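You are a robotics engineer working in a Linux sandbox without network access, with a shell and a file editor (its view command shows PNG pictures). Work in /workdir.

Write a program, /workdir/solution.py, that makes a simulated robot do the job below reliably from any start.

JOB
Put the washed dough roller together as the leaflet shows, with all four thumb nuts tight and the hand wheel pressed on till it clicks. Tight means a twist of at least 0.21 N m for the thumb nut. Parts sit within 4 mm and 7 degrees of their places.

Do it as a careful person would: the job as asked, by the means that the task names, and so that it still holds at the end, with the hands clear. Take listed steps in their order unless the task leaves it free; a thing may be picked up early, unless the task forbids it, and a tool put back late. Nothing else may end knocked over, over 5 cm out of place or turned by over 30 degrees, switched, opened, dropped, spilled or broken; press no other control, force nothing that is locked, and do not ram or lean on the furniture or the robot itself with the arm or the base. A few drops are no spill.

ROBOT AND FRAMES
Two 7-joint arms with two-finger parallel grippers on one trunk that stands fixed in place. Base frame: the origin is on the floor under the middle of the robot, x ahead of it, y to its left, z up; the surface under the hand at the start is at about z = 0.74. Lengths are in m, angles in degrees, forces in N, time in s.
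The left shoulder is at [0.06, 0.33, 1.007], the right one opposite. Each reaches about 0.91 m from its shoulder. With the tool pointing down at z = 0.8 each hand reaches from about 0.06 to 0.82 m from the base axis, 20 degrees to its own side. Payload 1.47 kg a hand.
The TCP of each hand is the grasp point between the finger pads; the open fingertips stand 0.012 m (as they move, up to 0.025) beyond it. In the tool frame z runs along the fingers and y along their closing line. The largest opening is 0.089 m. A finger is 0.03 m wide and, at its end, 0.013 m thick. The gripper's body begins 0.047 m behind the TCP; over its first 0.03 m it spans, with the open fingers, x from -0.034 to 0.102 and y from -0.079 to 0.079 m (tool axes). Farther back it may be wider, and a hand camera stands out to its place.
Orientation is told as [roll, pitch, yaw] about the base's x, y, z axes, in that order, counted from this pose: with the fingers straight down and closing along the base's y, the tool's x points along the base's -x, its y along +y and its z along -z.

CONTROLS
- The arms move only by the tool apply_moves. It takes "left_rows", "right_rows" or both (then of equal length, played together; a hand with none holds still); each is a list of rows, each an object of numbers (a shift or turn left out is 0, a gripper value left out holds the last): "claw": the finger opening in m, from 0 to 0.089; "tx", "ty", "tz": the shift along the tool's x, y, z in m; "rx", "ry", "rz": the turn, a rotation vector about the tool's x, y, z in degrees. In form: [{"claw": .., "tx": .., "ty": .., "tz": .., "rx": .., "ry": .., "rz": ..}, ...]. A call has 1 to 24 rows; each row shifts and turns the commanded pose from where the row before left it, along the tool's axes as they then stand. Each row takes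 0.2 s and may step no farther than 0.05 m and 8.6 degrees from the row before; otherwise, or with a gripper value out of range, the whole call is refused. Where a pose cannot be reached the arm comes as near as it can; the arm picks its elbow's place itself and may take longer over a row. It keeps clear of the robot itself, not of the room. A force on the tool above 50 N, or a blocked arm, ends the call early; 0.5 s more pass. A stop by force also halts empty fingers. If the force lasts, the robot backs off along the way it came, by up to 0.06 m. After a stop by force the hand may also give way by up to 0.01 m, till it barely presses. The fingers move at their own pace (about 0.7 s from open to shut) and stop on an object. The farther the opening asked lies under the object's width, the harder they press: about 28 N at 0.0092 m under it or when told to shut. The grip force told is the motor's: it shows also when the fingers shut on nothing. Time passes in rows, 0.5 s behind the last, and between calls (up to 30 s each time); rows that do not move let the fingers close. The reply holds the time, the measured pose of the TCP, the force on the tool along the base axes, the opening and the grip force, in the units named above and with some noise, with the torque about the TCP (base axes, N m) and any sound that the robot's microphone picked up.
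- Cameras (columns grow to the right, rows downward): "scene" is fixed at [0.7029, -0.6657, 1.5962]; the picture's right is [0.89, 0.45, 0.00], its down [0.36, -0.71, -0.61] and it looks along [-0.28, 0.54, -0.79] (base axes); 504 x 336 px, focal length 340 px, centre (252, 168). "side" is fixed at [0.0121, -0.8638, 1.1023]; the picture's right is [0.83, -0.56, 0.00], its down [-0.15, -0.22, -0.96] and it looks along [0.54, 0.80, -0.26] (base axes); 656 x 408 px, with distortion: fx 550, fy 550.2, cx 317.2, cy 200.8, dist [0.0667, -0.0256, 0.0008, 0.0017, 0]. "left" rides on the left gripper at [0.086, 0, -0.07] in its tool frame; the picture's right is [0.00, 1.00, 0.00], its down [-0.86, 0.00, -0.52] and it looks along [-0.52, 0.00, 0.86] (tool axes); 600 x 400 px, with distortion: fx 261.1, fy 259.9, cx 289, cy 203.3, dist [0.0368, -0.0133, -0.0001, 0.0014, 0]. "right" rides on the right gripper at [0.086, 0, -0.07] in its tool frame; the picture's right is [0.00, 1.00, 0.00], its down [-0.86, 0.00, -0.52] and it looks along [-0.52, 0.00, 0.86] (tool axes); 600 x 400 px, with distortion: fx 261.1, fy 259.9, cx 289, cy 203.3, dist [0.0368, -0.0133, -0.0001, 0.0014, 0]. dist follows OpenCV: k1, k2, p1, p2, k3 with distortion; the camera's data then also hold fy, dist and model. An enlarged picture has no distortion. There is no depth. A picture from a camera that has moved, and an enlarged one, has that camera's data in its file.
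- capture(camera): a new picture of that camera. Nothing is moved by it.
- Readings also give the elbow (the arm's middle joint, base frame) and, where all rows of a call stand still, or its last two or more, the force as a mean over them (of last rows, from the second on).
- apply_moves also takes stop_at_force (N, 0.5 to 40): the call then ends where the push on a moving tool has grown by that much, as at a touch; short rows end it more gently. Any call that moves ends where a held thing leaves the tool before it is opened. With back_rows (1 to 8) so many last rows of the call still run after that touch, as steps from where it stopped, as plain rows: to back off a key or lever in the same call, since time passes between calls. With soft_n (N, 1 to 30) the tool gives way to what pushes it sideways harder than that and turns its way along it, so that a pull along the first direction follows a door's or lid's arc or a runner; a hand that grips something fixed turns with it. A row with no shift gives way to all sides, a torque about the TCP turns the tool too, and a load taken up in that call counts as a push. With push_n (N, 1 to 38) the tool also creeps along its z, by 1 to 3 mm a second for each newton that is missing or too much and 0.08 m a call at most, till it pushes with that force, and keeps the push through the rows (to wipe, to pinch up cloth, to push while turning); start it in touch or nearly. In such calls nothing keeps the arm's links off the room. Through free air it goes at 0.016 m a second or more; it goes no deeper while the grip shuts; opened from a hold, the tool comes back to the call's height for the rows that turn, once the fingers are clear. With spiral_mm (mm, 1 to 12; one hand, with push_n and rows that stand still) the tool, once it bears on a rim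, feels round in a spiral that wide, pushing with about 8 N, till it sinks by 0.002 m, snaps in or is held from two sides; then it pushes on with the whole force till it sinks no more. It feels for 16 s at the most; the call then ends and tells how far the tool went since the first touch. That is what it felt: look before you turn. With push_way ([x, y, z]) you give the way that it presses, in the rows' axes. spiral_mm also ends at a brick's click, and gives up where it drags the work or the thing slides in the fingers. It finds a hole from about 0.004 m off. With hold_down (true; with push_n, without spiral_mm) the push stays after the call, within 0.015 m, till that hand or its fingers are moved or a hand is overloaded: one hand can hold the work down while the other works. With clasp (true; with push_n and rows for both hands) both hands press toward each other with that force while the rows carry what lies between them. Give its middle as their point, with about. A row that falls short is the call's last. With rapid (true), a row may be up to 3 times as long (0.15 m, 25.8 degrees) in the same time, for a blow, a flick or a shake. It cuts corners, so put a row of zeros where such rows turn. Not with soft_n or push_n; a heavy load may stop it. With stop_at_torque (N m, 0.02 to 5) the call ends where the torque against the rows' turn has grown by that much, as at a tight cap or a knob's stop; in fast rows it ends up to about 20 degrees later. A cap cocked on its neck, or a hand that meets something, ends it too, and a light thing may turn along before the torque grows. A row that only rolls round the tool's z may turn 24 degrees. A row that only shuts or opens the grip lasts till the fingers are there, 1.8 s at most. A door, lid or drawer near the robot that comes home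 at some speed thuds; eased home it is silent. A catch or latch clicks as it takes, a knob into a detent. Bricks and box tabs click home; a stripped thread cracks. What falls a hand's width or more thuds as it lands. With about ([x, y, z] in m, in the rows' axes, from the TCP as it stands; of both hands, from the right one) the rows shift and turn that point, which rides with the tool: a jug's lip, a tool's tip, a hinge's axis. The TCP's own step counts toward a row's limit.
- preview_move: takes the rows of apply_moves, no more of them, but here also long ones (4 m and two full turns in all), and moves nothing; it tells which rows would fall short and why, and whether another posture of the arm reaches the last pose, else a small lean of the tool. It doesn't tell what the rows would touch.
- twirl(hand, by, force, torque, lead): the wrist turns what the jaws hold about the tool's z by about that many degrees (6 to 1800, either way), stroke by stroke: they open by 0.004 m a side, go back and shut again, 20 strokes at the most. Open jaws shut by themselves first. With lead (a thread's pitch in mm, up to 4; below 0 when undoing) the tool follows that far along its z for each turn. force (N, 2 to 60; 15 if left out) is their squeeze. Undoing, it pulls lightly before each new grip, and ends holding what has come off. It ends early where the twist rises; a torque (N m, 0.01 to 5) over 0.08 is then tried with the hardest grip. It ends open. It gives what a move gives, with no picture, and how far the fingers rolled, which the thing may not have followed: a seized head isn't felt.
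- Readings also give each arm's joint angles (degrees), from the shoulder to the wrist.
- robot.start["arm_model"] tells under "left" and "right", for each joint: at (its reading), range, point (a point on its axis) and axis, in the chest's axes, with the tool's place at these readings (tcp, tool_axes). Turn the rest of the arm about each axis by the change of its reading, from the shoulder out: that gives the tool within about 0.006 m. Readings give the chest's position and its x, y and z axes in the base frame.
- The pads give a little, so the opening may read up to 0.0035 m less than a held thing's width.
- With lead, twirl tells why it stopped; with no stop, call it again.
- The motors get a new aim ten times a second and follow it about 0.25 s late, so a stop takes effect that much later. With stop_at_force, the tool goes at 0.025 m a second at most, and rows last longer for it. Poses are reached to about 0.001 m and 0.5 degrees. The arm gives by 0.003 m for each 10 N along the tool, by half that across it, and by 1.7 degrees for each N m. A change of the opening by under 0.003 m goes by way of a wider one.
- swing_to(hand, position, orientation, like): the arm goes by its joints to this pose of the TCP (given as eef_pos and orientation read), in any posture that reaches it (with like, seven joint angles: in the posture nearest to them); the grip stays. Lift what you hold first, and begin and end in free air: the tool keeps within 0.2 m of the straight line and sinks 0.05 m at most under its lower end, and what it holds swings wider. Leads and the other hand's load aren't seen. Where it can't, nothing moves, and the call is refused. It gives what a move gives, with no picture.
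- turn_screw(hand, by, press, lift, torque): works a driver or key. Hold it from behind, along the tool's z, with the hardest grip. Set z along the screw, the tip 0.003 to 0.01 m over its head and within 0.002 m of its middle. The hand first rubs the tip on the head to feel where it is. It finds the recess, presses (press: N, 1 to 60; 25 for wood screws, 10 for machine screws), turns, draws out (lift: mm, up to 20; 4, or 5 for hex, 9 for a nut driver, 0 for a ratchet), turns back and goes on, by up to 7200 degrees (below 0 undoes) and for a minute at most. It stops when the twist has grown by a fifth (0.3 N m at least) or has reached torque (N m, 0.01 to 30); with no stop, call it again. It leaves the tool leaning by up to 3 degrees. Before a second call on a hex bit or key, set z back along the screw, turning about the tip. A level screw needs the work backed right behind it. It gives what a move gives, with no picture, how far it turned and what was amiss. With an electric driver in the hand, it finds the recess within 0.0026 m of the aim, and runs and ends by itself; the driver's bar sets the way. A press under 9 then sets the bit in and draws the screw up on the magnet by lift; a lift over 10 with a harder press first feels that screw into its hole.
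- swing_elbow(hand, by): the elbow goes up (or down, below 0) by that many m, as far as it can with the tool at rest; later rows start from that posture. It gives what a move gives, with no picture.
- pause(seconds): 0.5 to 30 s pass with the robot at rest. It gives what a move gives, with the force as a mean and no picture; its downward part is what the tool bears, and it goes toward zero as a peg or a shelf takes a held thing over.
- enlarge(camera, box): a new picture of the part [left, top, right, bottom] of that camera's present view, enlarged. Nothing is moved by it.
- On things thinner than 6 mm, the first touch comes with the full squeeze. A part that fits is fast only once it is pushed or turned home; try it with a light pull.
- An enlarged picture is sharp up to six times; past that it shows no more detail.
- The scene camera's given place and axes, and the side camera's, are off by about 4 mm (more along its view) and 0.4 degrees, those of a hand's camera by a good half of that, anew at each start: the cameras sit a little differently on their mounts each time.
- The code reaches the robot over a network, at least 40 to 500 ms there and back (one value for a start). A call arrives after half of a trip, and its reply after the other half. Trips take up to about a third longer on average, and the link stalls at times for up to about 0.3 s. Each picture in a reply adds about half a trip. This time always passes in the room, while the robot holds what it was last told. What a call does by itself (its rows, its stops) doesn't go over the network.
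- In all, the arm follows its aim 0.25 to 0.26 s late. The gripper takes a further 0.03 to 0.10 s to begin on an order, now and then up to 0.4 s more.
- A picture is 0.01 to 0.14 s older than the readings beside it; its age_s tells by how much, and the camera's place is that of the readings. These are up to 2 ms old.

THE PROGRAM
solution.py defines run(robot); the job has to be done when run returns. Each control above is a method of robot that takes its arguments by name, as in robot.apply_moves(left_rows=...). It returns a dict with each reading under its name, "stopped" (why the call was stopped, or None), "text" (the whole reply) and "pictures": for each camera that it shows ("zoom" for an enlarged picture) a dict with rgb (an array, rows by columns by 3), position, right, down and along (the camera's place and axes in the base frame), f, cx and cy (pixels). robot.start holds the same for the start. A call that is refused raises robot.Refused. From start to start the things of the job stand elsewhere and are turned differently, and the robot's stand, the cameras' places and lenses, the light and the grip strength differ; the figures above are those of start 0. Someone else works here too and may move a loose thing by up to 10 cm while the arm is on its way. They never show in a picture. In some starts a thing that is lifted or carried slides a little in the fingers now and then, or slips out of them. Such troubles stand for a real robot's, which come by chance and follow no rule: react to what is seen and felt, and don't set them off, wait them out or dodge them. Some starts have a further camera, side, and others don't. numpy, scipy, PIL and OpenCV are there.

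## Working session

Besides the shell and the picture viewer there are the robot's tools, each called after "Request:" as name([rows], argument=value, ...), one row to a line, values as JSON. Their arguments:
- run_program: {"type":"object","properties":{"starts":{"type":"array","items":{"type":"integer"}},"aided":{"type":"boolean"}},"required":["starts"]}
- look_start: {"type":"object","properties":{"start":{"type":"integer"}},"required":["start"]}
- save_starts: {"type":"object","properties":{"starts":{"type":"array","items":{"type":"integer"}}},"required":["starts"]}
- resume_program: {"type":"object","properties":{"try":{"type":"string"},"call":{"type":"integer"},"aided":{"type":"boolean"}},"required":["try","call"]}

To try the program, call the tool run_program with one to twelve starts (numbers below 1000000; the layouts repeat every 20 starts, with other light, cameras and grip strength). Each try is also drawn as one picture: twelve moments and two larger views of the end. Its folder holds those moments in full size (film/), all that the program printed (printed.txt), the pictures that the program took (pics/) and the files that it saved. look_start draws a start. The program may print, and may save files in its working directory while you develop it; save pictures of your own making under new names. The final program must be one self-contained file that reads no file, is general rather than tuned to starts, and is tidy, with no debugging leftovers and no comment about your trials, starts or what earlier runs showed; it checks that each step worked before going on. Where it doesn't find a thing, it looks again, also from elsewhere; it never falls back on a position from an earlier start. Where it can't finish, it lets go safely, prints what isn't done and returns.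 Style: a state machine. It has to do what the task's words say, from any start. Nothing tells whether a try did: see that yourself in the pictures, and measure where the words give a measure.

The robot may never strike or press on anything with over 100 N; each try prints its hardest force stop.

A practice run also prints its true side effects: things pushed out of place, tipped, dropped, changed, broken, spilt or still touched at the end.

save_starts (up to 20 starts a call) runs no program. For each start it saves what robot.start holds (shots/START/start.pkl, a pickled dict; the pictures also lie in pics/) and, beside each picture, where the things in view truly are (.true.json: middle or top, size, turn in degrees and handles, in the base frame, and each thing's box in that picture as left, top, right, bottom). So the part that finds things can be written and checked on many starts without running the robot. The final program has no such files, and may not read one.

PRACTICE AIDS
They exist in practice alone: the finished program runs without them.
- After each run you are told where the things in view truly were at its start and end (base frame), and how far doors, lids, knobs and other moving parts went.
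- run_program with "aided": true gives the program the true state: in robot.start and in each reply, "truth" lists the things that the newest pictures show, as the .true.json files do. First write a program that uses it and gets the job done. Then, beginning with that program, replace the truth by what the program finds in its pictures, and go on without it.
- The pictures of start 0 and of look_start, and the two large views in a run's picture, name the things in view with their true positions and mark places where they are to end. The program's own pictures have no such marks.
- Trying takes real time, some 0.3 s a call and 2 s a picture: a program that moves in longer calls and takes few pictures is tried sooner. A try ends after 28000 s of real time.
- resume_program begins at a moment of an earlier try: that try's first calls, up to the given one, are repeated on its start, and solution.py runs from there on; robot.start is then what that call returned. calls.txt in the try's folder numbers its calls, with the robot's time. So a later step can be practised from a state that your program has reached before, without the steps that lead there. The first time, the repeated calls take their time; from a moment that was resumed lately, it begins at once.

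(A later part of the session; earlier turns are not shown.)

Request:
run_program(starts=[283,284,285,286,287,288,289,290,291,292,293,294])

```text
start 283: the program ran to its end; ended at 1115 s after 565 calls; force stops 0; side effects: none; picture: runs/037_start283/film.png
truly, at the start (base frame, m): roller base middle [0.473, -0.01, 0.821], turned 166.0 degrees; steel roller middle [0.381, 0.25, 0.769], turned -180.0 degrees; wooden roller middle [0.456, 0.26, 0.769], turned -180.0 degrees; side frame middle [0.56, -0.24, 0.81], turned -90.0 degrees; gap block middle [0.426, -0.218, 0.765], turned -179.0 degrees; top block middle [0.645, -0.351, 0.755], turned 24.0 degrees; top bar middle [0.615, 0.335, 0.761], turned -180.0 degrees; feed table middle [0.535, 0.341, 0.762], turned -90.0 degrees; side frame middle [0.56, -0.31, 0.81], turned -90.0 degrees; gap block middle [0.328, -0.299, 0.756], turned 126.0 degrees; top block middle [0.367, -0.145, 0.753], turned -102.0 degrees; top bar middle [0.615, 0.185, 0.761], turned -180.0 degrees; feed table middle [0.535, 0.179, 0.762], turned -90.0 degrees; hand wheel middle [0.561, -0.412, 0.775], turned 178.0 degrees; thumb nut middle [0.445, -0.449, 0.756], turned -44.0 degrees; thumb nut middle [0.556, -0.165, 0.747], turned -27.0 degrees
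truly, at the end (base frame, m): roller base middle [0.473, -0.011, 0.821], turned 166.0 degrees; steel roller middle [0.464, -0.009, 0.794], turned 76.0 degrees; wooden roller middle [0.474, -0.01, 0.841], turned -104.0 degrees; side frame middle [0.39, 0.01, 0.815], turned -14.0 degrees; gap block middle [0.391, 0.01, 0.818], turned 166.0 degrees; top block middle [0.556, -0.031, 0.862], turned 166.0 degrees; top bar middle [0.555, -0.031, 0.882], turned -14.0 degrees; feed table middle [0.487, 0.042, 0.817], turned 166.0 degrees; side frame middle [0.555, -0.03, 0.815], turned -14.0 degrees; gap block middle [0.556, -0.031, 0.818], turned 166.0 degrees; top block middle [0.391, 0.01, 0.862], turned -14.0 degrees; top bar middle [0.391, 0.01, 0.882], turned 166.0 degrees; feed table middle [0.46, -0.064, 0.817], turned 166.0 degrees; hand wheel middle [0.353, 0.019, 0.794], turned -104.0 degrees; thumb nut middle [0.564, 0.004, 0.894], turned -19.0 degrees; thumb nut middle [0.399, 0.045, 0.894], turned 52.0 degrees
The dough roller is put together.
sim 1115 s, real 2565 s, cpu 41 s, 565 calls, 231 MB

start 284: the program ran to its end; ended at 1141 s after 616 calls; force stops 0; side effects: none; picture: runs/037_start284/film.png
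truly, at the start (base frame, m): roller base middle [0.408, 0.004, 0.821], turned -86.0 degrees; steel roller middle [0.333, 0.282, 0.769], turned -173.0 degrees; wooden roller middle [0.406, 0.301, 0.769], turned -173.0 degrees; side frame middle [0.51, -0.19, 0.81], turned -90.0 degrees; gap block middle [0.532, -0.111, 0.754], turned 78.0 degrees; top block middle [0.426, -0.242, 0.762], turned -143.0 degrees; top bar middle [0.555, 0.394, 0.761], turned -173.0 degrees; feed table middle [0.708, 0.349, 0.753], turned 44.0 degrees; side frame middle [0.51, -0.26, 0.81], turned -90.0 degrees; gap block middle [0.521, -0.032, 0.756], turned -13.0 degrees; top block middle [0.421, -0.165, 0.762], turned 32.0 degrees; top bar middle [0.573, 0.245, 0.761], turned -173.0 degrees; feed table middle [0.494, 0.23, 0.762], turned -83.0 degrees; hand wheel middle [0.511, -0.362, 0.775], turned 178.0 degrees; thumb nut middle [0.29, 0.056, 0.747], turned 119.0 degrees; thumb nut middle [0.589, -0.392, 0.751], turned -56.0 degrees
truly, at the end (base frame, m): roller base middle [0.408, 0.004, 0.821], turned -86.0 degrees; steel roller middle [0.409, -0.006, 0.794], turned -177.0 degrees; wooden roller middle [0.409, 0.003, 0.841], turned -177.0 degrees; side frame middle [0.413, -0.082, 0.815], turned -86.0 degrees; top block middle [0.413, -0.081, 0.862], turned -87.0 degrees; top bar middle [0.413, -0.082, 0.882], turned 94.0 degrees; feed table middle [0.355, 0.0, 0.817], turned 94.0 degrees; side frame middle [0.403, 0.088, 0.815], turned -87.0 degrees; gap block middle [0.413, -0.081, 0.818], turned -86.0 degrees; top block middle [0.402, 0.089, 0.862], turned 93.0 degrees; top bar middle [0.403, 0.089, 0.882], turned -86.0 degrees; feed table middle [0.462, 0.007, 0.817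], turned -86.0 degrees; hand wheel middle [0.415, -0.12, 0.794], turned 179.0 degrees; thumb nut middle [0.367, 0.086, 0.894], turned 86.0 degrees; thumb nut middle [0.377, -0.083, 0.894], turned -36.0 degrees; thumb nut middle [0.439, 0.091, 0.894], turned -89.0 degrees
Trouble in trying to take the part: the feed table has left the fingers
The dough roller is put together.
sim 1141 s, real 2627 s, cpu 53 s, 616 calls, 251 MB

start 285: the program ran to its end; ended at 1273 s after 575 calls; force stops 0; side effects: none; picture: runs/037_start285/film.png
truly, at the start (base frame, m): roller base middle [0.548, 0.062, 0.821], turned 11.0 degrees; steel roller middle [0.431, 0.35, 0.769], turned -180.0 degrees; wooden roller middle [0.506, 0.36, 0.769], turned -180.0 degrees; side frame middle [0.61, -0.14, 0.81], turned -90.0 degrees; gap block middle [0.396, -0.035, 0.756], turned 92.0 degrees; top block middle [0.697, -0.248, 0.754], turned 97.0 degrees; top bar middle [0.665, 0.435, 0.761], turned -180.0 degrees; feed table middle [0.805, 0.417, 0.753], turned -56.0 degrees; side frame middle [0.61, -0.21, 0.81], turned -90.0 degrees; gap block middle [0.505, -0.394, 0.757], turned 169.0 degrees; top block middle [0.678, -0.316, 0.762], turned -49.0 degrees; top bar middle [0.665, 0.285, 0.761], turned -180.0 degrees; feed table middle [0.585, 0.279, 0.762], turned -90.0 degrees; hand wheel middle [0.611, -0.312, 0.775], turned 178.0 degrees; thumb nut middle [0.705, -0.002, 0.747], turned 6.0 degrees; thumb nut middle [0.586, -0.394, 0.747], turned 25.0 degrees
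truly, at the end (base frame, m): roller base middle [0.548, 0.062, 0.821], turned 11.0 degrees; steel roller middle [0.539, 0.06, 0.794], turned 101.0 degrees; wooden roller middle [0.55, 0.062, 0.841], turned 101.0 degrees; side frame middle [0.465, 0.045, 0.815], turned 11.0 degrees; gap block middle [0.466, 0.046, 0.818], turned 11.0 degrees; top block middle [0.466, 0.045, 0.862], turned -169.0 degrees; top bar middle [0.631, 0.078, 0.882], turned 11.0 degrees; feed table middle [0.558, 0.008, 0.817], turned 11.0 degrees; side frame middle [0.632, 0.079, 0.815], turned -169.0 degrees; gap block middle [0.632, 0.079, 0.818], turned 11.0 degrees; top block middle [0.632, 0.078, 0.862], turned -169.0 degrees; top bar middle [0.465, 0.045, 0.882], turned -169.0 degrees; feed table middle [0.539, 0.114, 0.817], turned -169.0 degrees; hand wheel middle [0.427, 0.038, 0.794], turned -77.0 degrees; thumb nut middle [0.472, 0.01, 0.894], turned -63.0 degrees; thumb nut middle [0.639, 0.043, 0.894], turned -62.0 degrees
The dough roller is put together.
sim 1273 s, real 2787 s, cpu 52 s, 575 calls, 228 MB

start 286: the program ran to its end; ended at 1170 s after 533 calls; force stops 0; side effects: none; picture: runs/037_start286/film.png
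truly, at the start (base frame, m): roller base middle [0.387, 0.075, 0.821], turned 28.0 degrees; steel roller middle [0.334, 0.368, 0.769], turned -176.0 degrees; wooden roller middle [0.408, 0.384, 0.769], turned -176.0 degrees; side frame middle [0.51, -0.14, 0.81], turned -90.0 degrees; gap block middle [0.565, 0.088, 0.756], turned 43.0 degrees; top block middle [0.532, -0.391, 0.754], turned -174.0 degrees; top bar middle [0.561, 0.471, 0.761], turned -176.0 degrees; feed table middle [0.481, 0.471, 0.762], turned -86.0 degrees; side frame middle [0.51, -0.21, 0.81], turned -90.0 degrees; gap block middle [0.358, -0.184, 0.765], turned 16.0 degrees; top block middle [0.311, -0.309, 0.762], turned 158.0 degrees; top bar middle [0.573, 0.322, 0.761], turned -176.0 degrees; feed table middle [0.493, 0.309, 0.762], turned -86.0 degrees; hand wheel middle [0.511, -0.312, 0.775], turned 178.0 degrees; thumb nut middle [0.595, -0.042, 0.747], turned -27.0 degrees; thumb nut middle [0.64, -0.248, 0.747], turned 135.0 degrees
truly, at the end (base frame, m): roller base middle [0.387, 0.075, 0.821], turned 28.0 degrees; steel roller middle [0.38, 0.071, 0.794], turned 118.0 degrees; wooden roller middle [0.389, 0.075, 0.841], turned 118.0 degrees; side frame middle [0.313, 0.035, 0.815], turned -152.0 degrees; gap block middle [0.313, 0.036, 0.818], turned 28.0 degrees; top block middle [0.463, 0.115, 0.862], turned 28.0 degrees; top bar middle [0.462, 0.115, 0.882], turned 29.0 degrees; feed table middle [0.362, 0.122, 0.817], turned -152.0 degrees; side frame middle [0.463, 0.116, 0.815], turned 28.0 degrees; gap block middle [0.463, 0.117, 0.818], turned 28.0 degrees; top block middle [0.314, 0.035, 0.862], turned -152.0 degrees; top bar middle [0.313, 0.034, 0.882],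 turned -151.0 degrees; feed table middle [0.413, 0.027, 0.817], turned -152.0 degrees; hand wheel middle [0.279, 0.016, 0.794], turned 118.0 degrees; thumb nut middle [0.479, 0.084, 0.894], turned -7.0 degrees; thumb nut middle [0.295, 0.067, 0.894], turned 162.0 degrees
The dough roller is put together.
sim 1170 s, real 2587 s, cpu 44 s, 533 calls, 235 MB

start 287: the program ran to its end; ended at 1045 s after 539 calls; force stops 0; side effects: none; picture: runs/037_start287/film.png
truly, at the start (base frame, m): roller base middle [0.463, 0.06, 0.821], turned -89.0 degrees; steel roller middle [0.381, 0.35, 0.769], turned -180.0 degrees; wooden roller middle [0.456, 0.36, 0.769], turned -180.0 degrees; side frame middle [0.56, -0.14, 0.81], turned -90.0 degrees; gap block middle [0.582, -0.027, 0.756], turned -46.0 degrees; top block middle [0.457, -0.137, 0.762], turned 142.0 degrees; top bar middle [0.615, 0.435, 0.761], turned -180.0 degrees; feed table middle [0.535, 0.441, 0.762], turned -90.0 degrees; side frame middle [0.56, -0.21, 0.81], turned -90.0 degrees; gap block middle [0.605, 0.048, 0.756], turned 87.0 degrees; top block middle [0.398, -0.419, 0.753], turned -38.0 degrees; top bar middle [0.615, 0.285, 0.761], turned -180.0 degrees; feed table middle [0.345, 0.142, 0.758], turned 91.0 degrees; hand wheel middle [0.561, -0.312, 0.775], turned 178.0 degrees; thumb nut middle [0.325, -0.168, 0.747], turned -64.0 degrees; thumb nut middle [0.345, -0.04, 0.747], turned 34.0 degrees
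truly, at the end (base frame, m): roller base middle [0.463, 0.06, 0.821], turned -89.0 degrees; steel roller middle [0.464, 0.051, 0.794], turned -180.0 degrees; wooden roller middle [0.463, 0.061, 0.841], turned 1.0 degrees; side frame middle [0.464, -0.025, 0.815], turned -89.0 degrees; gap block middle [0.464, -0.024, 0.818], turned -89.0 degrees; top block middle [0.462, 0.146, 0.862], turned -89.0 degrees; top bar middle [0.465, -0.026, 0.882], turned 91.0 degrees; feed table middle [0.517, 0.06, 0.817], turned -89.0 degrees; side frame middle [0.462, 0.145, 0.815], turned -89.0 degrees; gap block middle [0.462, 0.146, 0.818], turned 91.0 degrees; top block middle [0.464, -0.024, 0.862], turned -89.0 degrees; top bar middle [0.463, 0.145, 0.882], turned -89.0 degrees; feed table middle [0.409, 0.058, 0.817], turned 91.0 degrees; hand wheel middle [0.465, -0.064, 0.794], turned 1.0 degrees; thumb nut middle [0.428, -0.026, 0.894], turned -30.0 degrees; thumb nut middle [0.5, -0.025, 0.894], turned -6.0 degrees
The dough roller is put together.
sim 1045 s, real 2451 s, cpu 41 s, 539 calls, 232 MB

start 288: the program ran to its end; ended at 1441 s after 611 calls; force stops 0; side effects: none; picture: runs/037_start288/film.png
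truly, at the start (base frame, m): roller base middle [0.469, 0.095, 0.821], turned -131.0 degrees; steel roller middle [0.331, 0.4, 0.769], turned -180.0 degrees; wooden roller middle [0.406, 0.41, 0.769], turned -180.0 degrees; side frame middle [0.51, -0.09, 0.81], turned -90.0 degrees; gap block middle [0.28, -0.221, 0.757], turned -100.0 degrees; top block middle [0.625, -0.129, 0.753], turned -168.0 degrees; top bar middle [0.565, 0.485, 0.761], turned -180.0 degrees; feed table middle [0.485, 0.491, 0.762], turned -90.0 degrees; side frame middle [0.51, -0.16, 0.81], turned -90.0 degrees; gap block middle [0.396, -0.208, 0.765], turned 104.0 degrees; top block middle [0.544, -0.198, 0.762], turned -87.0 degrees; top bar middle [0.565, 0.335, 0.761], turned -180.0 degrees; feed table middle [0.485, 0.329, 0.762], turned -90.0 degrees; hand wheel middle [0.511, -0.262, 0.775], turned 178.0 degrees; thumb nut middle [0.674, -0.141, 0.747], turned 90.0 degrees; thumb nut middle [0.299, -0.039, 0.747], turned -5.0 degrees
truly, at the end (base frame, m): roller base middle [0.469, 0.095, 0.821], turned -131.0 degrees; steel roller middle [0.464, 0.089, 0.794], turned 139.0 degrees; wooden roller middle [0.471, 0.096, 0.841], turned 139.0 degrees; side frame middle [0.413, 0.031, 0.815], turned -131.0 degrees; gap block middle [0.525, 0.161, 0.818], turned -131.0 degrees; top block middle [0.413, 0.031, 0.862], turned 49.0 degrees; top bar middle [0.525, 0.16, 0.882], turned 49.0 degrees; feed table middle [0.51, 0.059, 0.817], turned -131.0 degrees; side frame middle [0.525, 0.16, 0.815], turned -131.0 degrees; gap block middle [0.413, 0.032, 0.818], turned 49.0 degrees; top block middle [0.525, 0.161, 0.862], turned -131.0 degrees; top bar middle [0.414, 0.031, 0.882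], turned 49.0 degrees; feed table middle [0.429, 0.131, 0.817], turned -131.0 degrees; hand wheel middle [0.389, 0.002, 0.794], turned 138.0 degrees; thumb nut middle [0.498, 0.183, 0.894], turned -160.0 degrees; thumb nut middle [0.441, 0.008, 0.894], turned -6.0 degrees
Trouble in trying to take the part: the feed table is no longer there
The dough roller is put together.
sim 1440 s, real 2950 s, cpu 61 s, 611 calls, 256 MB

start 289: the program ran to its end; ended at 1220 s after 674 calls; force stops 0; side effects: none; picture: runs/037_start289/film.png
truly, at the start (base frame, m): roller base middle [0.414, 0.099, 0.821], turned 90.0 degrees; steel roller middle [0.333, 0.408, 0.769], turned 174.0 degrees; wooden roller middle [0.409, 0.41, 0.769], turned 174.0 degrees; side frame middle [0.51, -0.09, 0.81], turned -90.0 degrees; gap block middle [0.311, -0.298, 0.765], turned 165.0 degrees; top block middle [0.389, -0.173, 0.762], turned -25.0 degrees; top bar middle [0.576, 0.468, 0.761], turned 174.0 degrees; feed table middle [0.497, 0.482, 0.762], turned -96.0 degrees; side frame middle [0.51, -0.16, 0.81], turned -90.0 degrees; gap block middle [0.367, -0.293, 0.765], turned 130.0 degrees; top block middle [0.293, -0.371, 0.753], turned 70.0 degrees; top bar middle [0.559, 0.318, 0.761], turned 174.0 degrees; feed table middle [0.575, 0.103, 0.753], turned 112.0 degrees; hand wheel middle [0.511, -0.262, 0.775], turned 178.0 degrees; thumb nut middle [0.425, -0.362, 0.747], turned 71.0 degrees; thumb nut middle [0.659, -0.122, 0.747], turned 149.0 degrees
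truly, at the end (base frame, m): roller base middle [0.414, 0.099, 0.821], turned 90.0 degrees; steel roller middle [0.415, 0.091, 0.794], turned 180.0 degrees; wooden roller middle [0.413, 0.1, 0.841], turned 0.0 degrees; side frame middle [0.414, 0.185, 0.815], turned -90.0 degrees; gap block middle [0.414, 0.186, 0.818], turned 90.0 degrees; top block middle [0.414, 0.015, 0.862], turned -90.0 degrees; top bar middle [0.415, 0.015, 0.882], turned 90.0 degrees; feed table middle [0.467, 0.1, 0.817], turned -90.0 degrees; side frame middle [0.414, 0.014, 0.815], turned -90.0 degrees; gap block middle [0.414, 0.015, 0.818], turned 90.0 degrees; top block middle [0.414, 0.186, 0.862], turned 90.0 degrees; top bar middle [0.414, 0.185, 0.882], turned 90.0 degrees; feed table middle [0.361, 0.099, 0.817], turned 90.0 degrees; hand wheel middle [0.415, -0.024, 0.794], turned 0.0 degrees; thumb nut middle [0.45, 0.184, 0.894], turned 14.0 degrees; thumb nut middle [0.378, 0.014, 0.894], turned -74.0 degrees
Trouble in trying to slide it in: the side frame has left the fingers
Trouble in trying to take the part: the gap block is no longer there
Trouble in trying to take the part: the fingers met something on their way to the top block
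Trouble in trying to bring it before its seat: the thumb nut has left the fingers
The dough roller is put together.
sim 1220 s, real 2719 s, cpu 65 s, 674 calls, 272 MB

start 290: the program ran to its end; ended at 1180 s after 626 calls; force stops 0; side effects: none; picture: runs/037_start290/film.png
truly, at the start (base frame, m): roller base middle [0.576, -0.01, 0.821], turned -91.0 degrees; steel roller middle [0.482, 0.302, 0.769], turned -175.0 degrees; wooden roller middle [0.556, 0.319, 0.769], turned -175.0 degrees; side frame middle [0.66, -0.19, 0.81], turned -90.0 degrees; gap block middle [0.77, -0.053, 0.756], turned -115.0 degrees; top block middle [0.671, -0.417, 0.762], turned 76.0 degrees; top bar middle [0.708, 0.407, 0.761], turned -175.0 degrees; feed table middle [0.606, 0.473, 0.762], turned -177.0 degrees; side frame middle [0.66, -0.26, 0.81], turned -90.0 degrees; gap block middle [0.572, -0.46, 0.754], turned 111.0 degrees; top block middle [0.563, -0.188, 0.762], turned -56.0 degrees; top bar middle [0.721, 0.258, 0.761], turned -175.0 degrees; feed table middle [0.642, 0.245, 0.762], turned -85.0 degrees; hand wheel middle [0.66, -0.362, 0.775], turned 178.0 degrees; thumb nut middle [0.441, -0.197, 0.749], turned -155.0 degrees; thumb nut middle [0.471, -0.394, 0.756], turned -104.0 degrees
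truly, at the end (base frame, m): roller base middle [0.576, -0.01, 0.821], turned -91.0 degrees; steel roller middle [0.576, -0.019, 0.794], turned 179.0 degrees; wooden roller middle [0.577, -0.009, 0.841], turned 179.0 degrees; side frame middle [0.575, -0.095, 0.815], turned -90.0 degrees; gap block middle [0.574, -0.094, 0.818], turned -90.0 degrees; top block middle [0.577, 0.076, 0.862], turned 89.0 degrees; top bar middle [0.575, -0.095, 0.882], turned 89.0 degrees; feed table middle [0.63, -0.01, 0.817], turned 89.0 degrees; side frame middle [0.577, 0.075, 0.815], turned -91.0 degrees; gap block middle [0.576, 0.076, 0.818], turned 89.0 degrees; top block middle [0.575, -0.094, 0.862], turned -90.0 degrees; top bar middle [0.577, 0.075, 0.882], turned -91.0 degrees; feed table middle [0.523, -0.01, 0.817], turned -91.0 degrees; hand wheel middle [0.574, -0.134, 0.794], turned 0.0 degrees; thumb nut middle [0.613, 0.074, 0.894], turned 150.0 degrees; thumb nut middle [0.611, -0.096, 0.894], turned -105.0 degrees
The dough roller is put together.
sim 1180 s, real 2638 s, cpu 60 s, 626 calls, 227 MB

start 291: the program ran to its end; ended at 1165 s after 537 calls; force stops 0; side effects: none; picture: runs/037_start291/film.png
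truly, at the start (base frame, m): roller base middle [0.508, -0.039, 0.821], turned -174.0 degrees; steel roller middle [0.381, 0.3, 0.769], turned -180.0 degrees; wooden roller middle [0.456, 0.31, 0.769], turned -180.0 degrees; side frame middle [0.555, -0.177, 0.81], turned -91.0 degrees; gap block middle [0.523, -0.462, 0.756], turned -42.0 degrees; top block middle [0.587, -0.424, 0.758], turned -140.0 degrees; top bar middle [0.615, 0.385, 0.761], turned -180.0 degrees; feed table middle [0.712, 0.39, 0.753], turned 79.0 degrees; side frame middle [0.554, -0.247, 0.81], turned -91.0 degrees; gap block middle [0.363, -0.461, 0.756], turned 109.0 degrees; top block middle [0.665, -0.29, 0.753], turned -169.0 degrees; top bar middle [0.615, 0.235, 0.761], turned -180.0 degrees; feed table middle [0.535, 0.229, 0.762], turned -90.0 degrees; hand wheel middle [0.552, -0.349, 0.775], turned 177.0 degrees; thumb nut middle [0.449, -0.221, 0.756], turned 102.0 degrees; thumb nut middle [0.388, -0.159, 0.756], turned 6.0 degrees
truly, at the end (base frame, m): roller base middle [0.508, -0.039, 0.821], turned -174.0 degrees; steel roller middle [0.499, -0.041, 0.794], turned 96.0 degrees; wooden roller middle [0.508, -0.039, 0.841], turned -84.0 degrees; side frame middle [0.424, -0.048, 0.815], turned 6.0 degrees; gap block middle [0.424, -0.049, 0.818], turned 6.0 degrees; top block middle [0.593, -0.03, 0.862], turned 6.0 degrees; top bar middle [0.591, -0.029, 0.882], turned 6.0 degrees; feed table middle [0.513, -0.093, 0.817], turned 6.0 degrees; side frame middle [0.593, -0.03, 0.815], turned 6.0 degrees; gap block middle [0.594, -0.03, 0.818], turned -174.0 degrees; top block middle [0.424, -0.049, 0.862], turned 6.0 degrees; top bar middle [0.423, -0.048, 0.882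], turned -174.0 degrees; feed table middle [0.502, 0.015, 0.817], turned -174.0 degrees; hand wheel middle [0.385, -0.053, 0.794], turned -83.0 degrees; thumb nut middle [0.427, -0.084, 0.894], turned 150.0 degrees; thumb nut middle [0.419, -0.012, 0.894], turned 63.0 degrees
The dough roller is put together.
sim 1165 s, real 2689 s, cpu 41 s, 537 calls, 233 MB

start 292: the program ran to its end; ended at 1386 s after 626 calls; force stops 0; side effects: none; picture: runs/037_start292/film.png
truly, at the start (base frame, m): roller base middle [0.528, 0.113, 0.821], turned -156.0 degrees; steel roller middle [0.381, 0.4, 0.769], turned -180.0 degrees; wooden roller middle [0.456, 0.41, 0.769], turned -180.0 degrees; side frame middle [0.56, -0.09, 0.81], turned -90.0 degrees; gap block middle [0.342, 0.058, 0.756], turned -37.0 degrees; top block middle [0.415, -0.285, 0.762], turned 176.0 degrees; top bar middle [0.615, 0.485, 0.761], turned -180.0 degrees; feed table middle [0.765, 0.479, 0.753], turned 30.0 degrees; side frame middle [0.56, -0.16, 0.81], turned -90.0 degrees; gap block middle [0.647, -0.047, 0.757], turned 151.0 degrees; top block middle [0.321, -0.241, 0.753], turned 132.0 degrees; top bar middle [0.615, 0.335, 0.761], turned -180.0 degrees; feed table middle [0.535, 0.329, 0.762], turned -90.0 degrees; hand wheel middle [0.561, -0.262, 0.775], turned 178.0 degrees; thumb nut middle [0.384, -0.029, 0.747], turned -166.0 degrees; thumb nut middle [0.34, -0.359, 0.747], turned -108.0 degrees
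truly, at the end (base frame, m): roller base middle [0.528, 0.113, 0.821], turned -156.0 degrees; steel roller middle [0.52, 0.11, 0.794], turned 114.0 degrees; wooden roller middle [0.529, 0.114, 0.841], turned 114.0 degrees; side frame middle [0.45, 0.079, 0.815], turned -156.0 degrees; gap block middle [0.45, 0.079, 0.818], turned 24.0 degrees; top block middle [0.606, 0.148, 0.862], turned -156.0 degrees; top bar middle [0.606, 0.147, 0.882], turned 24.0 degrees; feed table middle [0.551, 0.064, 0.817], turned 24.0 degrees; side frame middle [0.606, 0.147, 0.815], turned -156.0 degrees; gap block middle [0.606, 0.148, 0.818], turned 24.0 degrees; top block middle [0.45, 0.08, 0.862], turned -156.0 degrees; top bar middle [0.451, 0.078, 0.882], turned 24.0 degrees; feed table middle [0.505, 0.162, 0.817], turned -156.0 degrees; hand wheel middle [0.415, 0.063, 0.794], turned -66.0 degrees; thumb nut middle [0.62, 0.115, 0.894], turned -123.0 degrees; thumb nut middle [0.591, 0.181, 0.894], turned -82.0 degrees
Trouble in trying to take the part: the top bar has left the fingers
Trouble in trying to choose the next part and look at it closely: the thumb nut is not where it was seen
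The dough roller is put together.
sim 1386 s, real 2977 s, cpu 55 s, 626 calls, 249 MB

start 293: the program ran to its end; ended at 1166 s after 574 calls; force stops 0; side effects: none; picture: runs/037_start293/film.png
truly, at the start (base frame, m): roller base middle [0.375, 0.045, 0.821], turned -13.0 degrees; steel roller middle [0.331, 0.3, 0.769], turned -180.0 degrees; wooden roller middle [0.406, 0.31, 0.769], turned -180.0 degrees; side frame middle [0.51, -0.19, 0.81], turned -90.0 degrees; gap block middle [0.536, 0.109, 0.756], turned -64.0 degrees; top block middle [0.443, -0.332, 0.762], turned 178.0 degrees; top bar middle [0.565, 0.385, 0.761], turned -180.0 degrees; feed table middle [0.485, 0.391, 0.762], turned -90.0 degrees; side frame middle [0.51, -0.26, 0.81], turned -90.0 degrees; gap block middle [0.38, -0.299, 0.765], turned -176.0 degrees; top block middle [0.617, -0.463, 0.753], turned 81.0 degrees; top bar middle [0.565, 0.235, 0.761], turned -180.0 degrees; feed table middle [0.485, 0.229, 0.762], turned -90.0 degrees; hand wheel middle [0.511, -0.362, 0.775], turned 178.0 degrees; thumb nut middle [0.455, -0.129, 0.747], turned 6.0 degrees; thumb nut middle [0.556, -0.088, 0.747], turned -51.0 degrees
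truly, at the end (base frame, m): roller base middle [0.375, 0.045, 0.821], turned -13.0 degrees; steel roller middle [0.383, 0.044, 0.794], turned -103.0 degrees; wooden roller middle [0.374, 0.046, 0.841], turned -103.0 degrees; side frame middle [0.292, 0.065, 0.815], turned -13.0 degrees; gap block middle [0.291, 0.065, 0.818], turned -13.0 degrees; top block middle [0.291, 0.066, 0.862], turned 167.0 degrees; top bar middle [0.458, 0.026, 0.882], turned -13.0 degrees; feed table middle [0.387, 0.097, 0.817], turned 167.0 degrees; side frame middle [0.458, 0.026, 0.815], turned -13.0 degrees; gap block middle [0.457, 0.026, 0.818], turned 167.0 degrees; top block middle [0.457, 0.027, 0.862], turned 167.0 degrees; top bar middle [0.292, 0.064, 0.882], turned 167.0 degrees; feed table middle [0.363, -0.008, 0.817], turned 168.0 degrees; hand wheel middle [0.495, 0.018, 0.794], turned -103.0 degrees; thumb nut middle [0.45, -0.009, 0.894], turned 38.0 degrees; thumb nut middle [0.284, 0.029, 0.894], turned -87.0 degrees
Trouble in trying to take the part: the feed table is no longer there
The dough roller is put together.
sim 1166 s, real 2576 s, cpu 56 s, 574 calls, 250 MB

start 294: the program ran to its end; ended at 1259 s after 666 calls; force stops 0; side effects: none; picture: runs/037_start294/film.png
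truly, at the start (base frame, m): roller base middle [0.489, 0.131, 0.821], turned -2.0 degrees; steel roller middle [0.431, 0.45, 0.769], turned -180.0 degrees; wooden roller middle [0.506, 0.46, 0.769], turned -180.0 degrees; side frame middle [0.61, -0.04, 0.81], turned -90.0 degrees; gap block middle [0.509, -0.135, 0.765], turned -23.0 degrees; top block middle [0.583, 0.017, 0.753], turned 117.0 degrees; top bar middle [0.665, 0.535, 0.761], turned -180.0 degrees; feed table middle [0.585, 0.541, 0.762], turned -90.0 degrees; side frame middle [0.61, -0.11, 0.81], turned -90.0 degrees; gap block middle [0.659, 0.039, 0.756], turned 114.0 degrees; top block middle [0.382, -0.206, 0.754], turned 54.0 degrees; top bar middle [0.665, 0.385, 0.761], turned -180.0 degrees; feed table middle [0.684, 0.193, 0.753], turned -87.0 degrees; hand wheel middle [0.611, -0.212, 0.775], turned 178.0 degrees; thumb nut middle [0.391, -0.117, 0.749], turned 111.0 degrees; thumb nut middle [0.711, 0.011, 0.747], turned 95.0 degrees
truly, at the end (base frame, m): roller base middle [0.489, 0.131, 0.821], turned -2.0 degrees; steel roller middle [0.48, 0.132, 0.794], turned 88.0 degrees; wooden roller middle [0.49, 0.131, 0.841], turned 88.0 degrees; side frame middle [0.404, 0.134, 0.815], turned -2.0 degrees; gap block middle [0.574, 0.13, 0.818], turned -2.0 degrees; top block middle [0.404, 0.133, 0.862], turned 178.0 degrees; top bar middle [0.573, 0.128, 0.882], turned -2.0 degrees; feed table middle [0.488, 0.076, 0.817], turned 178.0 degrees; side frame middle [0.574, 0.129, 0.815], turned 178.0 degrees; gap block middle [0.404, 0.134, 0.818], turned -2.0 degrees; top block middle [0.574, 0.129, 0.862], turned -2.0 degrees; top bar middle [0.403, 0.133, 0.882], turned 178.0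 degrees; feed table middle [0.491, 0.186, 0.817], turned 178.0 degrees; hand wheel middle [0.365, 0.135, 0.794], turned -92.0 degrees; thumb nut middle [0.405, 0.17, 0.894], turned 149.0 degrees; thumb nut middle [0.575, 0.164, 0.894], turned 70.0 degrees
Trouble in trying to take the part: the top bar has left the fingers
The dough roller is put together.
sim 1259 s, real 2811 s, cpu 47 s, 666 calls, 246 MB
```

```bash
cd /workdir; sed -n 40,200p src/11_parts.py
```

```text
    rest += [solid.skin(0.007) for solid in hands[0].solids[4:-1]] + [hands[0].solids[-1].skin(0.016)]
    return np.vstack(fingers), np.vstack(rest)


# ------------------------------------------------------------------ the parts
# When a part is fitted, its x runs along the rollers, toward the hand wheel, and its z is up.

TABLE, BOARD_TOP = 0.740, 0.749
PLATE_TOP = 0.012
FRAME_X, ROD_Y, ROD_TOP = 0.085, 0.036, 0.162
PEG_X, PEG_Y, PEG_SHOULDER, PEG_TOP = 0.050, 0.054, 0.064, 0.074
FRAME_HEIGHT, SLOT_FLOOR, SLOT_HALF = 0.1226, 0.032, 0.009


def base_shape():
    solids = [box(span(0.110), span(0.070), (0, PLATE_TOP), RED)]
    for i, j in itertools.product(SIGNS, SIGNS):
        rod, peg = (i * FRAME_X, j * ROD_Y, 0), (i * PEG_X, j * PEG_Y, 0)
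        solids += [lathed(Z, [(PLATE_TOP, 0.004), (ROD_TOP - 0.005, 0.004), (ROD_TOP, 0.002)], through=rod),
                   lathed(Z, [(PLATE_TOP, 0.007), (PEG_SHOULDER, 0.007)], through=peg),
                   lathed(Z, [(PEG_SHOULDER, 0.0035), (PEG_TOP - 0.003, 0.0035), (PEG_TOP, 0.002)], through=peg)]
    return Shape(solids, spacing=0.004)


def frame_shape():
    cheek = [(SLOT_HALF, SLOT_FLOOR), (0.048, SLOT_FLOOR), (0.048, FRAME_HEIGHT),
             (SLOT_HALF + 0.004, FRAME_HEIGHT), (SLOT_HALF, FRAME_HEIGHT - 0.004)]
    solids = [box(span(0.010), span(0.048), (0, SLOT_FLOOR))]
    solids += [Solid([(x, j * y, z) for x in span(0.010) for y, z in cheek]) for j in SIGNS]
    return Shape(solids, [(Z, (0, j * ROD_Y, FRAME_HEIGHT), 0.005) for j in SIGNS], spacing=0.003)


# On the board, a frame stands over two pegs.
FRAME_PEGS = Shape([lathed(Z, [(0, 0.0045), (0.013, 0.0045)], through=(0, j * ROD_Y, 0)) for j in SIGNS])


def roller_shape(colour, with_stub):
    solids = [lathed(X, [(-0.068, 0.020), (0.068, 0.020)], colour)]
    solids += [lathed(X, [(i * 0.068, 0.008), (i * 0.097, 0.008)]) for i in SIGNS]
    if with_stub:
        solids.append(lathed(X, [(0.097, 0.006), (0.114, 0.006), (0.1175, 0.0035)]))
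    return Shape(solids, spacing=0.003)


def block_shape(height, colour):
    half = height / 2
    core = [(x, j * y, k * z) for x in span(0.011) for j in SIGNS for k in SIGNS
            for y, z in ((0.008, half - 0.0035), (0.0055, half))]
    flange = [(0.0136, half - 0.0033), (0.0128, half - 0.0033), (0.011, half - 0.0063)]
    flanges = [[(i * x, y, k * z) for x, z in flange for y in span(0.014) for k in SIGNS] for i in SIGNS]
    return Shape([Solid(corners, colour) for corners in (core, *flanges)], spacing=0.0015)


def feed_table_shape():
    solids = [box(span(0.066), span(0.029), (0, 0.009), GREEN)]
    solids += [box((i * 0.060, i * 0.066), span(0.029), (0.009, 0.0255), GREEN) for i in SIGNS]
    return Shape(solids, [(Z, (i * PEG_X, 0, 0.009), 0.0045) for i in SIGNS], spacing=0.003)


def bar_shape():
    return Shape([box(span(0.010), span(0.048), span(0.005))],
                 [(k * Z, (0, j * ROD_Y, k * 0.005), 0.005) for j in SIGNS for k in SIGNS])


def nut_shape():
    return Shape([lathed(Z, [(0.005, 0.0147), (0.015, 0.0147)], BLACK), lathed(Z, [(0, 0.009), (0.005, 0.009)], BLACK)],
                 [(Z, (0, 0, 0.015), 0.0045), (-Z, (0, 0, 0), 0.0045)])


def wheel_shape():
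    return Shape([lathed(X, [(-0.0062, 0.026), (0.007, 0.026)], BLACK),
                  lathed(X, [(-0.0183, 0.011), (-0.0062, 0.011)], BLACK),
                  lathed(X, [(0.007, 0.0055), (0.031, 0.0055), (0.033, 0.004)], RED, through=(0, 0, 0.017))])


ROUGH = 6.0


@dataclass(eq=False)
class Grip:
    """The tool's pose on a part, the width between the pads, and how little this grip is liked.

    A grip that costs ROUGH or more serves to move the part on the table, but not to fit it.
    """
    at: np.ndarray
    width: float
    cost: float = 0.0

    @functools.lru_cache(maxsize=8192)
    def fouls(self, shape, opening, slant):
        """Whether the hand, opened that far, would meet the part itself; it comes in at a slant to its fingers."""
        points = carry(inverse(self.at), shape.skin)
        points = np.vstack([points + away * turn(Y, slant)[:3, 2] for away in (0, 0.01, 0.025)])
        return any(solid.gap(points).min() < 0.001 for solid in hand_at(opening).solids[:6])


def pinch(middle, across, width, depths, tilts, cost=0.0, down=-Z):
    """Grips that close along `across`, tilted from `down`, with the fingertips some depth past `middle`."""
    grips = []
    for (rank, depth), tilt, side in itertools.product(enumerate(depths), tilts, SIGNS):
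        along = rotation(across * np.radians(tilt)) @ down
        axes = np.array([np.cross(side * across, along), side * across, along]).T
        at = pose(np.array(middle) + (depth - fingertip(width)) * along, axes)
        grips.append(Grip(at, width, cost + 0.6 * rank + min(abs(tilt), 60) / 40))
    return grips


@dataclass(eq=False)
class Kind:
    """A kind of part: the turns that leave it the same, the ways it can lie (the usual one first), its grips.

    Small parts are found as a patch of their colour, of radius `patch`; the others by their outline.
    """
    name: str
    shape: Shape
    symmetries: list
    rests: list
    grips: list
    patch: float = 0.0

    def core(self):
        """The middle of what has the part's main colour."""
        solids = self.shape.solids
        return Shape([solid for solid in solids if solid.colour == solids[0].colour]).middle

    def bulk(self):
        """The room that the part may take up while it is not known which way it faces."""
        middle, half = self.core, self.shape.half
        radius = np.linalg.norm((self.shape.corners - middle)[:, :2], axis=1).max() + 0.002
        return Shape([lathed(Z, [(-half[2], radius), (half[2] + 0.003, radius)], through=middle)])

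    def spare_grips(self):
        """Grips for a tight spot: on any edge of the faces that the usual grips hold, and from any side."""
        points, grips = self.shape.points, []
        faces = {(np.abs(grip.at[:3, 1]).argmax(), grip.width): grip.at[:3, 3] for grip in self.grips}
        for (axis, width), between in faces.items():
            across, spots = np.eye(3)[axis], []
            for point in points[np.abs(points[:, axis] - between[axis] - width / 2) < 0.0008] - across * width / 2:
                copies = np.array([carry(same, point) for same in self.symmetries])
                if all(np.linalg.norm(copies - spot, axis=1).min() > 0.3 * self.shape.half.max() for spot in spots):
                    spots.append(point)
            for spot, aside in itertools.product(spots, (0, -0.008, 0.008, -0.011, 0.011)):
                depth = 0.007 if abs(aside) < 0.01 else 0.004
                cost = 30 * np.linalg.norm(spot - self.core) + 60 * abs(aside) + (0 if self.rolls else ROUGH)
                grips += [Grip(grip.at @ shift(aside), width, cost)
                          for grip in pinch(spot, across, width, (depth,), range(0, 360, 15), down=np.roll(across, 1))]
        return grips

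    @property
    def rolls(self):
        return self.grips is ROLLER_GRIPS

    def unlike(self, batches, degrees):
        """The batches of orientations, without those that look within so many degrees like an earlier one."""
        alike = [UPRIGHT] if self is WHEEL else self.symmetries
        kept, taken = [[] for _ in batches], np.zeros((1, 16))
        for own, batch in zip(kept, batches):
            for turned in batch:
```

```bash
cd /workdir; for r in runs/037_start28[3-9] runs/037_start29*; do echo $r $(grep -c "'torque': 0.3" $r/log.txt) $(grep "'torque': 0.3" $r/log.txt | grep -o -E "T\[[^]]*\]|twist[^;]*|torque of [0-9.]+" | tr '\n' ' ' | cut -c1-200) snaps $(grep -c -E "heard:.*(snap|click)" $r/log.txt) cracks $(grep -c -i "crack" $r/log.txt); done; grep "'torque': 0.3" runs/037_start283/log.txt | cut -c1-600 | head -3; ls runs/037_start283
```

```text
runs/037_start283 4 T[-0.04, -0.01, -0.03] twist at the wrist rose to the torque asked for T[-0.02, -0.01, 0.02] twist at the wrist rose to the torque asked for T[-0.01, 0.01, -0.04] twist at the wrist rose to the torq snaps 1 cracks 0
runs/037_start284 4 T[0.0, 0.03, -0.03] twist at the wrist rose to the torque asked for T[-0.01, 0.02, 0.0] twist at the wrist rose to the torque asked for T[-0.01, -0.01, -0.03] twist at the wrist rose to the torque a snaps 1 cracks 0
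runs/037_start285 4 T[0.0, 0.01, -0.02] twist at the wrist rose to the torque asked for T[0.0, 0.01, -0.01] twist at the wrist rose to the torque asked for T[0.04, -0.02, -0.01] twist at the wrist rose to the torque as snaps 1 cracks 0
runs/037_start286 4 T[0.01, -0.03, 0.02] twist at the wrist rose to the torque asked for T[-0.02, 0.01, -0.02] twist at the wrist rose to the torque asked for T[0.03, 0.02, 0.0] twist at the wrist rose to the torque as snaps 1 cracks 0
runs/037_start287 4 T[-0.02, -0.01, 0.02] twist at the wrist rose to the torque asked for T[0.04, -0.02, -0.01] twist at the wrist rose to the torque asked for T[0.0, 0.0, 0.0] twist at the wrist rose to the torque ask snaps 1 cracks 0
runs/037_start288 4 T[-0.02, -0.01, 0.01] twist at the wrist rose to the torque asked for T[0.0, 0.01, 0.01] twist at the wrist rose to the torque asked for T[0.01, 0.0, 0.01] twist at the wrist rose to the torque aske snaps 1 cracks 0
runs/037_start289 4 T[0.0, 0.03, 0.0] twist at the wrist rose to the torque asked for T[0.01, 0.0, 0.01] twist at the wrist rose to the torque asked for T[-0.01, 0.01, 0.05] twist at the wrist rose to the torque asked snaps 1 cracks 0
runs/037_start290 4 T[-0.02, 0.01, 0.03] twist at the wrist rose to the torque asked for T[0.0, 0.01, 0.0] twist at the wrist rose to the torque asked for T[-0.01, -0.04, 0.01] twist at the wrist rose to the torque ask snaps 1 cracks 0
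runs/037_start291 4 T[0.01, -0.02, 0.04] twist at the wrist rose to the torque asked for T[0.0, 0.01, -0.02] twist at the wrist rose to the torque asked for T[0.0, -0.03, 0.03] twist at the wrist rose to the torque ask snaps 1 cracks 0
runs/037_start292 4 T[-0.03, -0.05, 0.02] twist at the wrist rose to the torque asked for T[0.01, 0.0, -0.01] twist at the wrist rose to the torque asked for T[0.01, -0.03, -0.01] twist at the wrist rose to the torque snaps 1 cracks 0
runs/037_start293 4 T[0.0, -0.04, 0.01] twist at the wrist rose to the torque asked for T[-0.02, 0.0, 0.03] twist at the wrist rose to the torque asked for T[0.01, 0.03, -0.01] twist at the wrist rose to the torque ask snaps 1 cracks 0
runs/037_start294 4 T[-0.01, -0.01, -0.03] twist at the wrist rose to the torque asked for T[0.02, 0.0, 0.0] twist at the wrist rose to the torque asked for T[-0.02, -0.03, -0.01] twist at the wrist rose to the torque snaps 1 cracks 0
  697.1  1503 #379      r 0r {'hand': 'right', 'by': 360, 'force': 15, 'torque': 0.3, 'lead': 1.25} p[399.4  44.9 913.3] o[  0.2  -0.4 128.1] F[-0.2  0.  -0. ] T[-0.04, -0.01, -0.03] w44.1 e[ 12.7 -25.8 128.8] fingers rolled: 2.0 strokes: 2 stopped: the twist at the wrist rose to the torque asked for 
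  808.1  1801 #424      r 0r {'hand': 'right', 'by': 360, 'force': 15, 'torque': 0.3, 'lead': 1.25} p[381.9 -25.2 913.2] o[  0.    0.  152.2] F[0.1 0.2 0.1] T[-0.02, -0.01, 0.02] w44.2 e[  9.1 -29.6 129.8] fingers rolled: 1.0 strokes: 2 stopped: the twist at the wrist rose to the torque asked for 
  920.1  2085 #469      r 0r {'hand': 'right', 'by': 360, 'force': 15, 'torque': 0.3, 'lead': 1.25} p[546.5 -67.  913.3] o[ 0.  -0.2 79.7] F[ 0.1 -0.   0. ] T[-0.01, 0.01, -0.04] w44.1 e[ 17.9 -25.3 126.8] fingers rolled: 2.0 strokes: 2 stopped: the twist at the wrist rose to the torque asked for 
calls.txt
film
film.png
log.txt
pics
printed.txt
rec.pkl
solution.py
```

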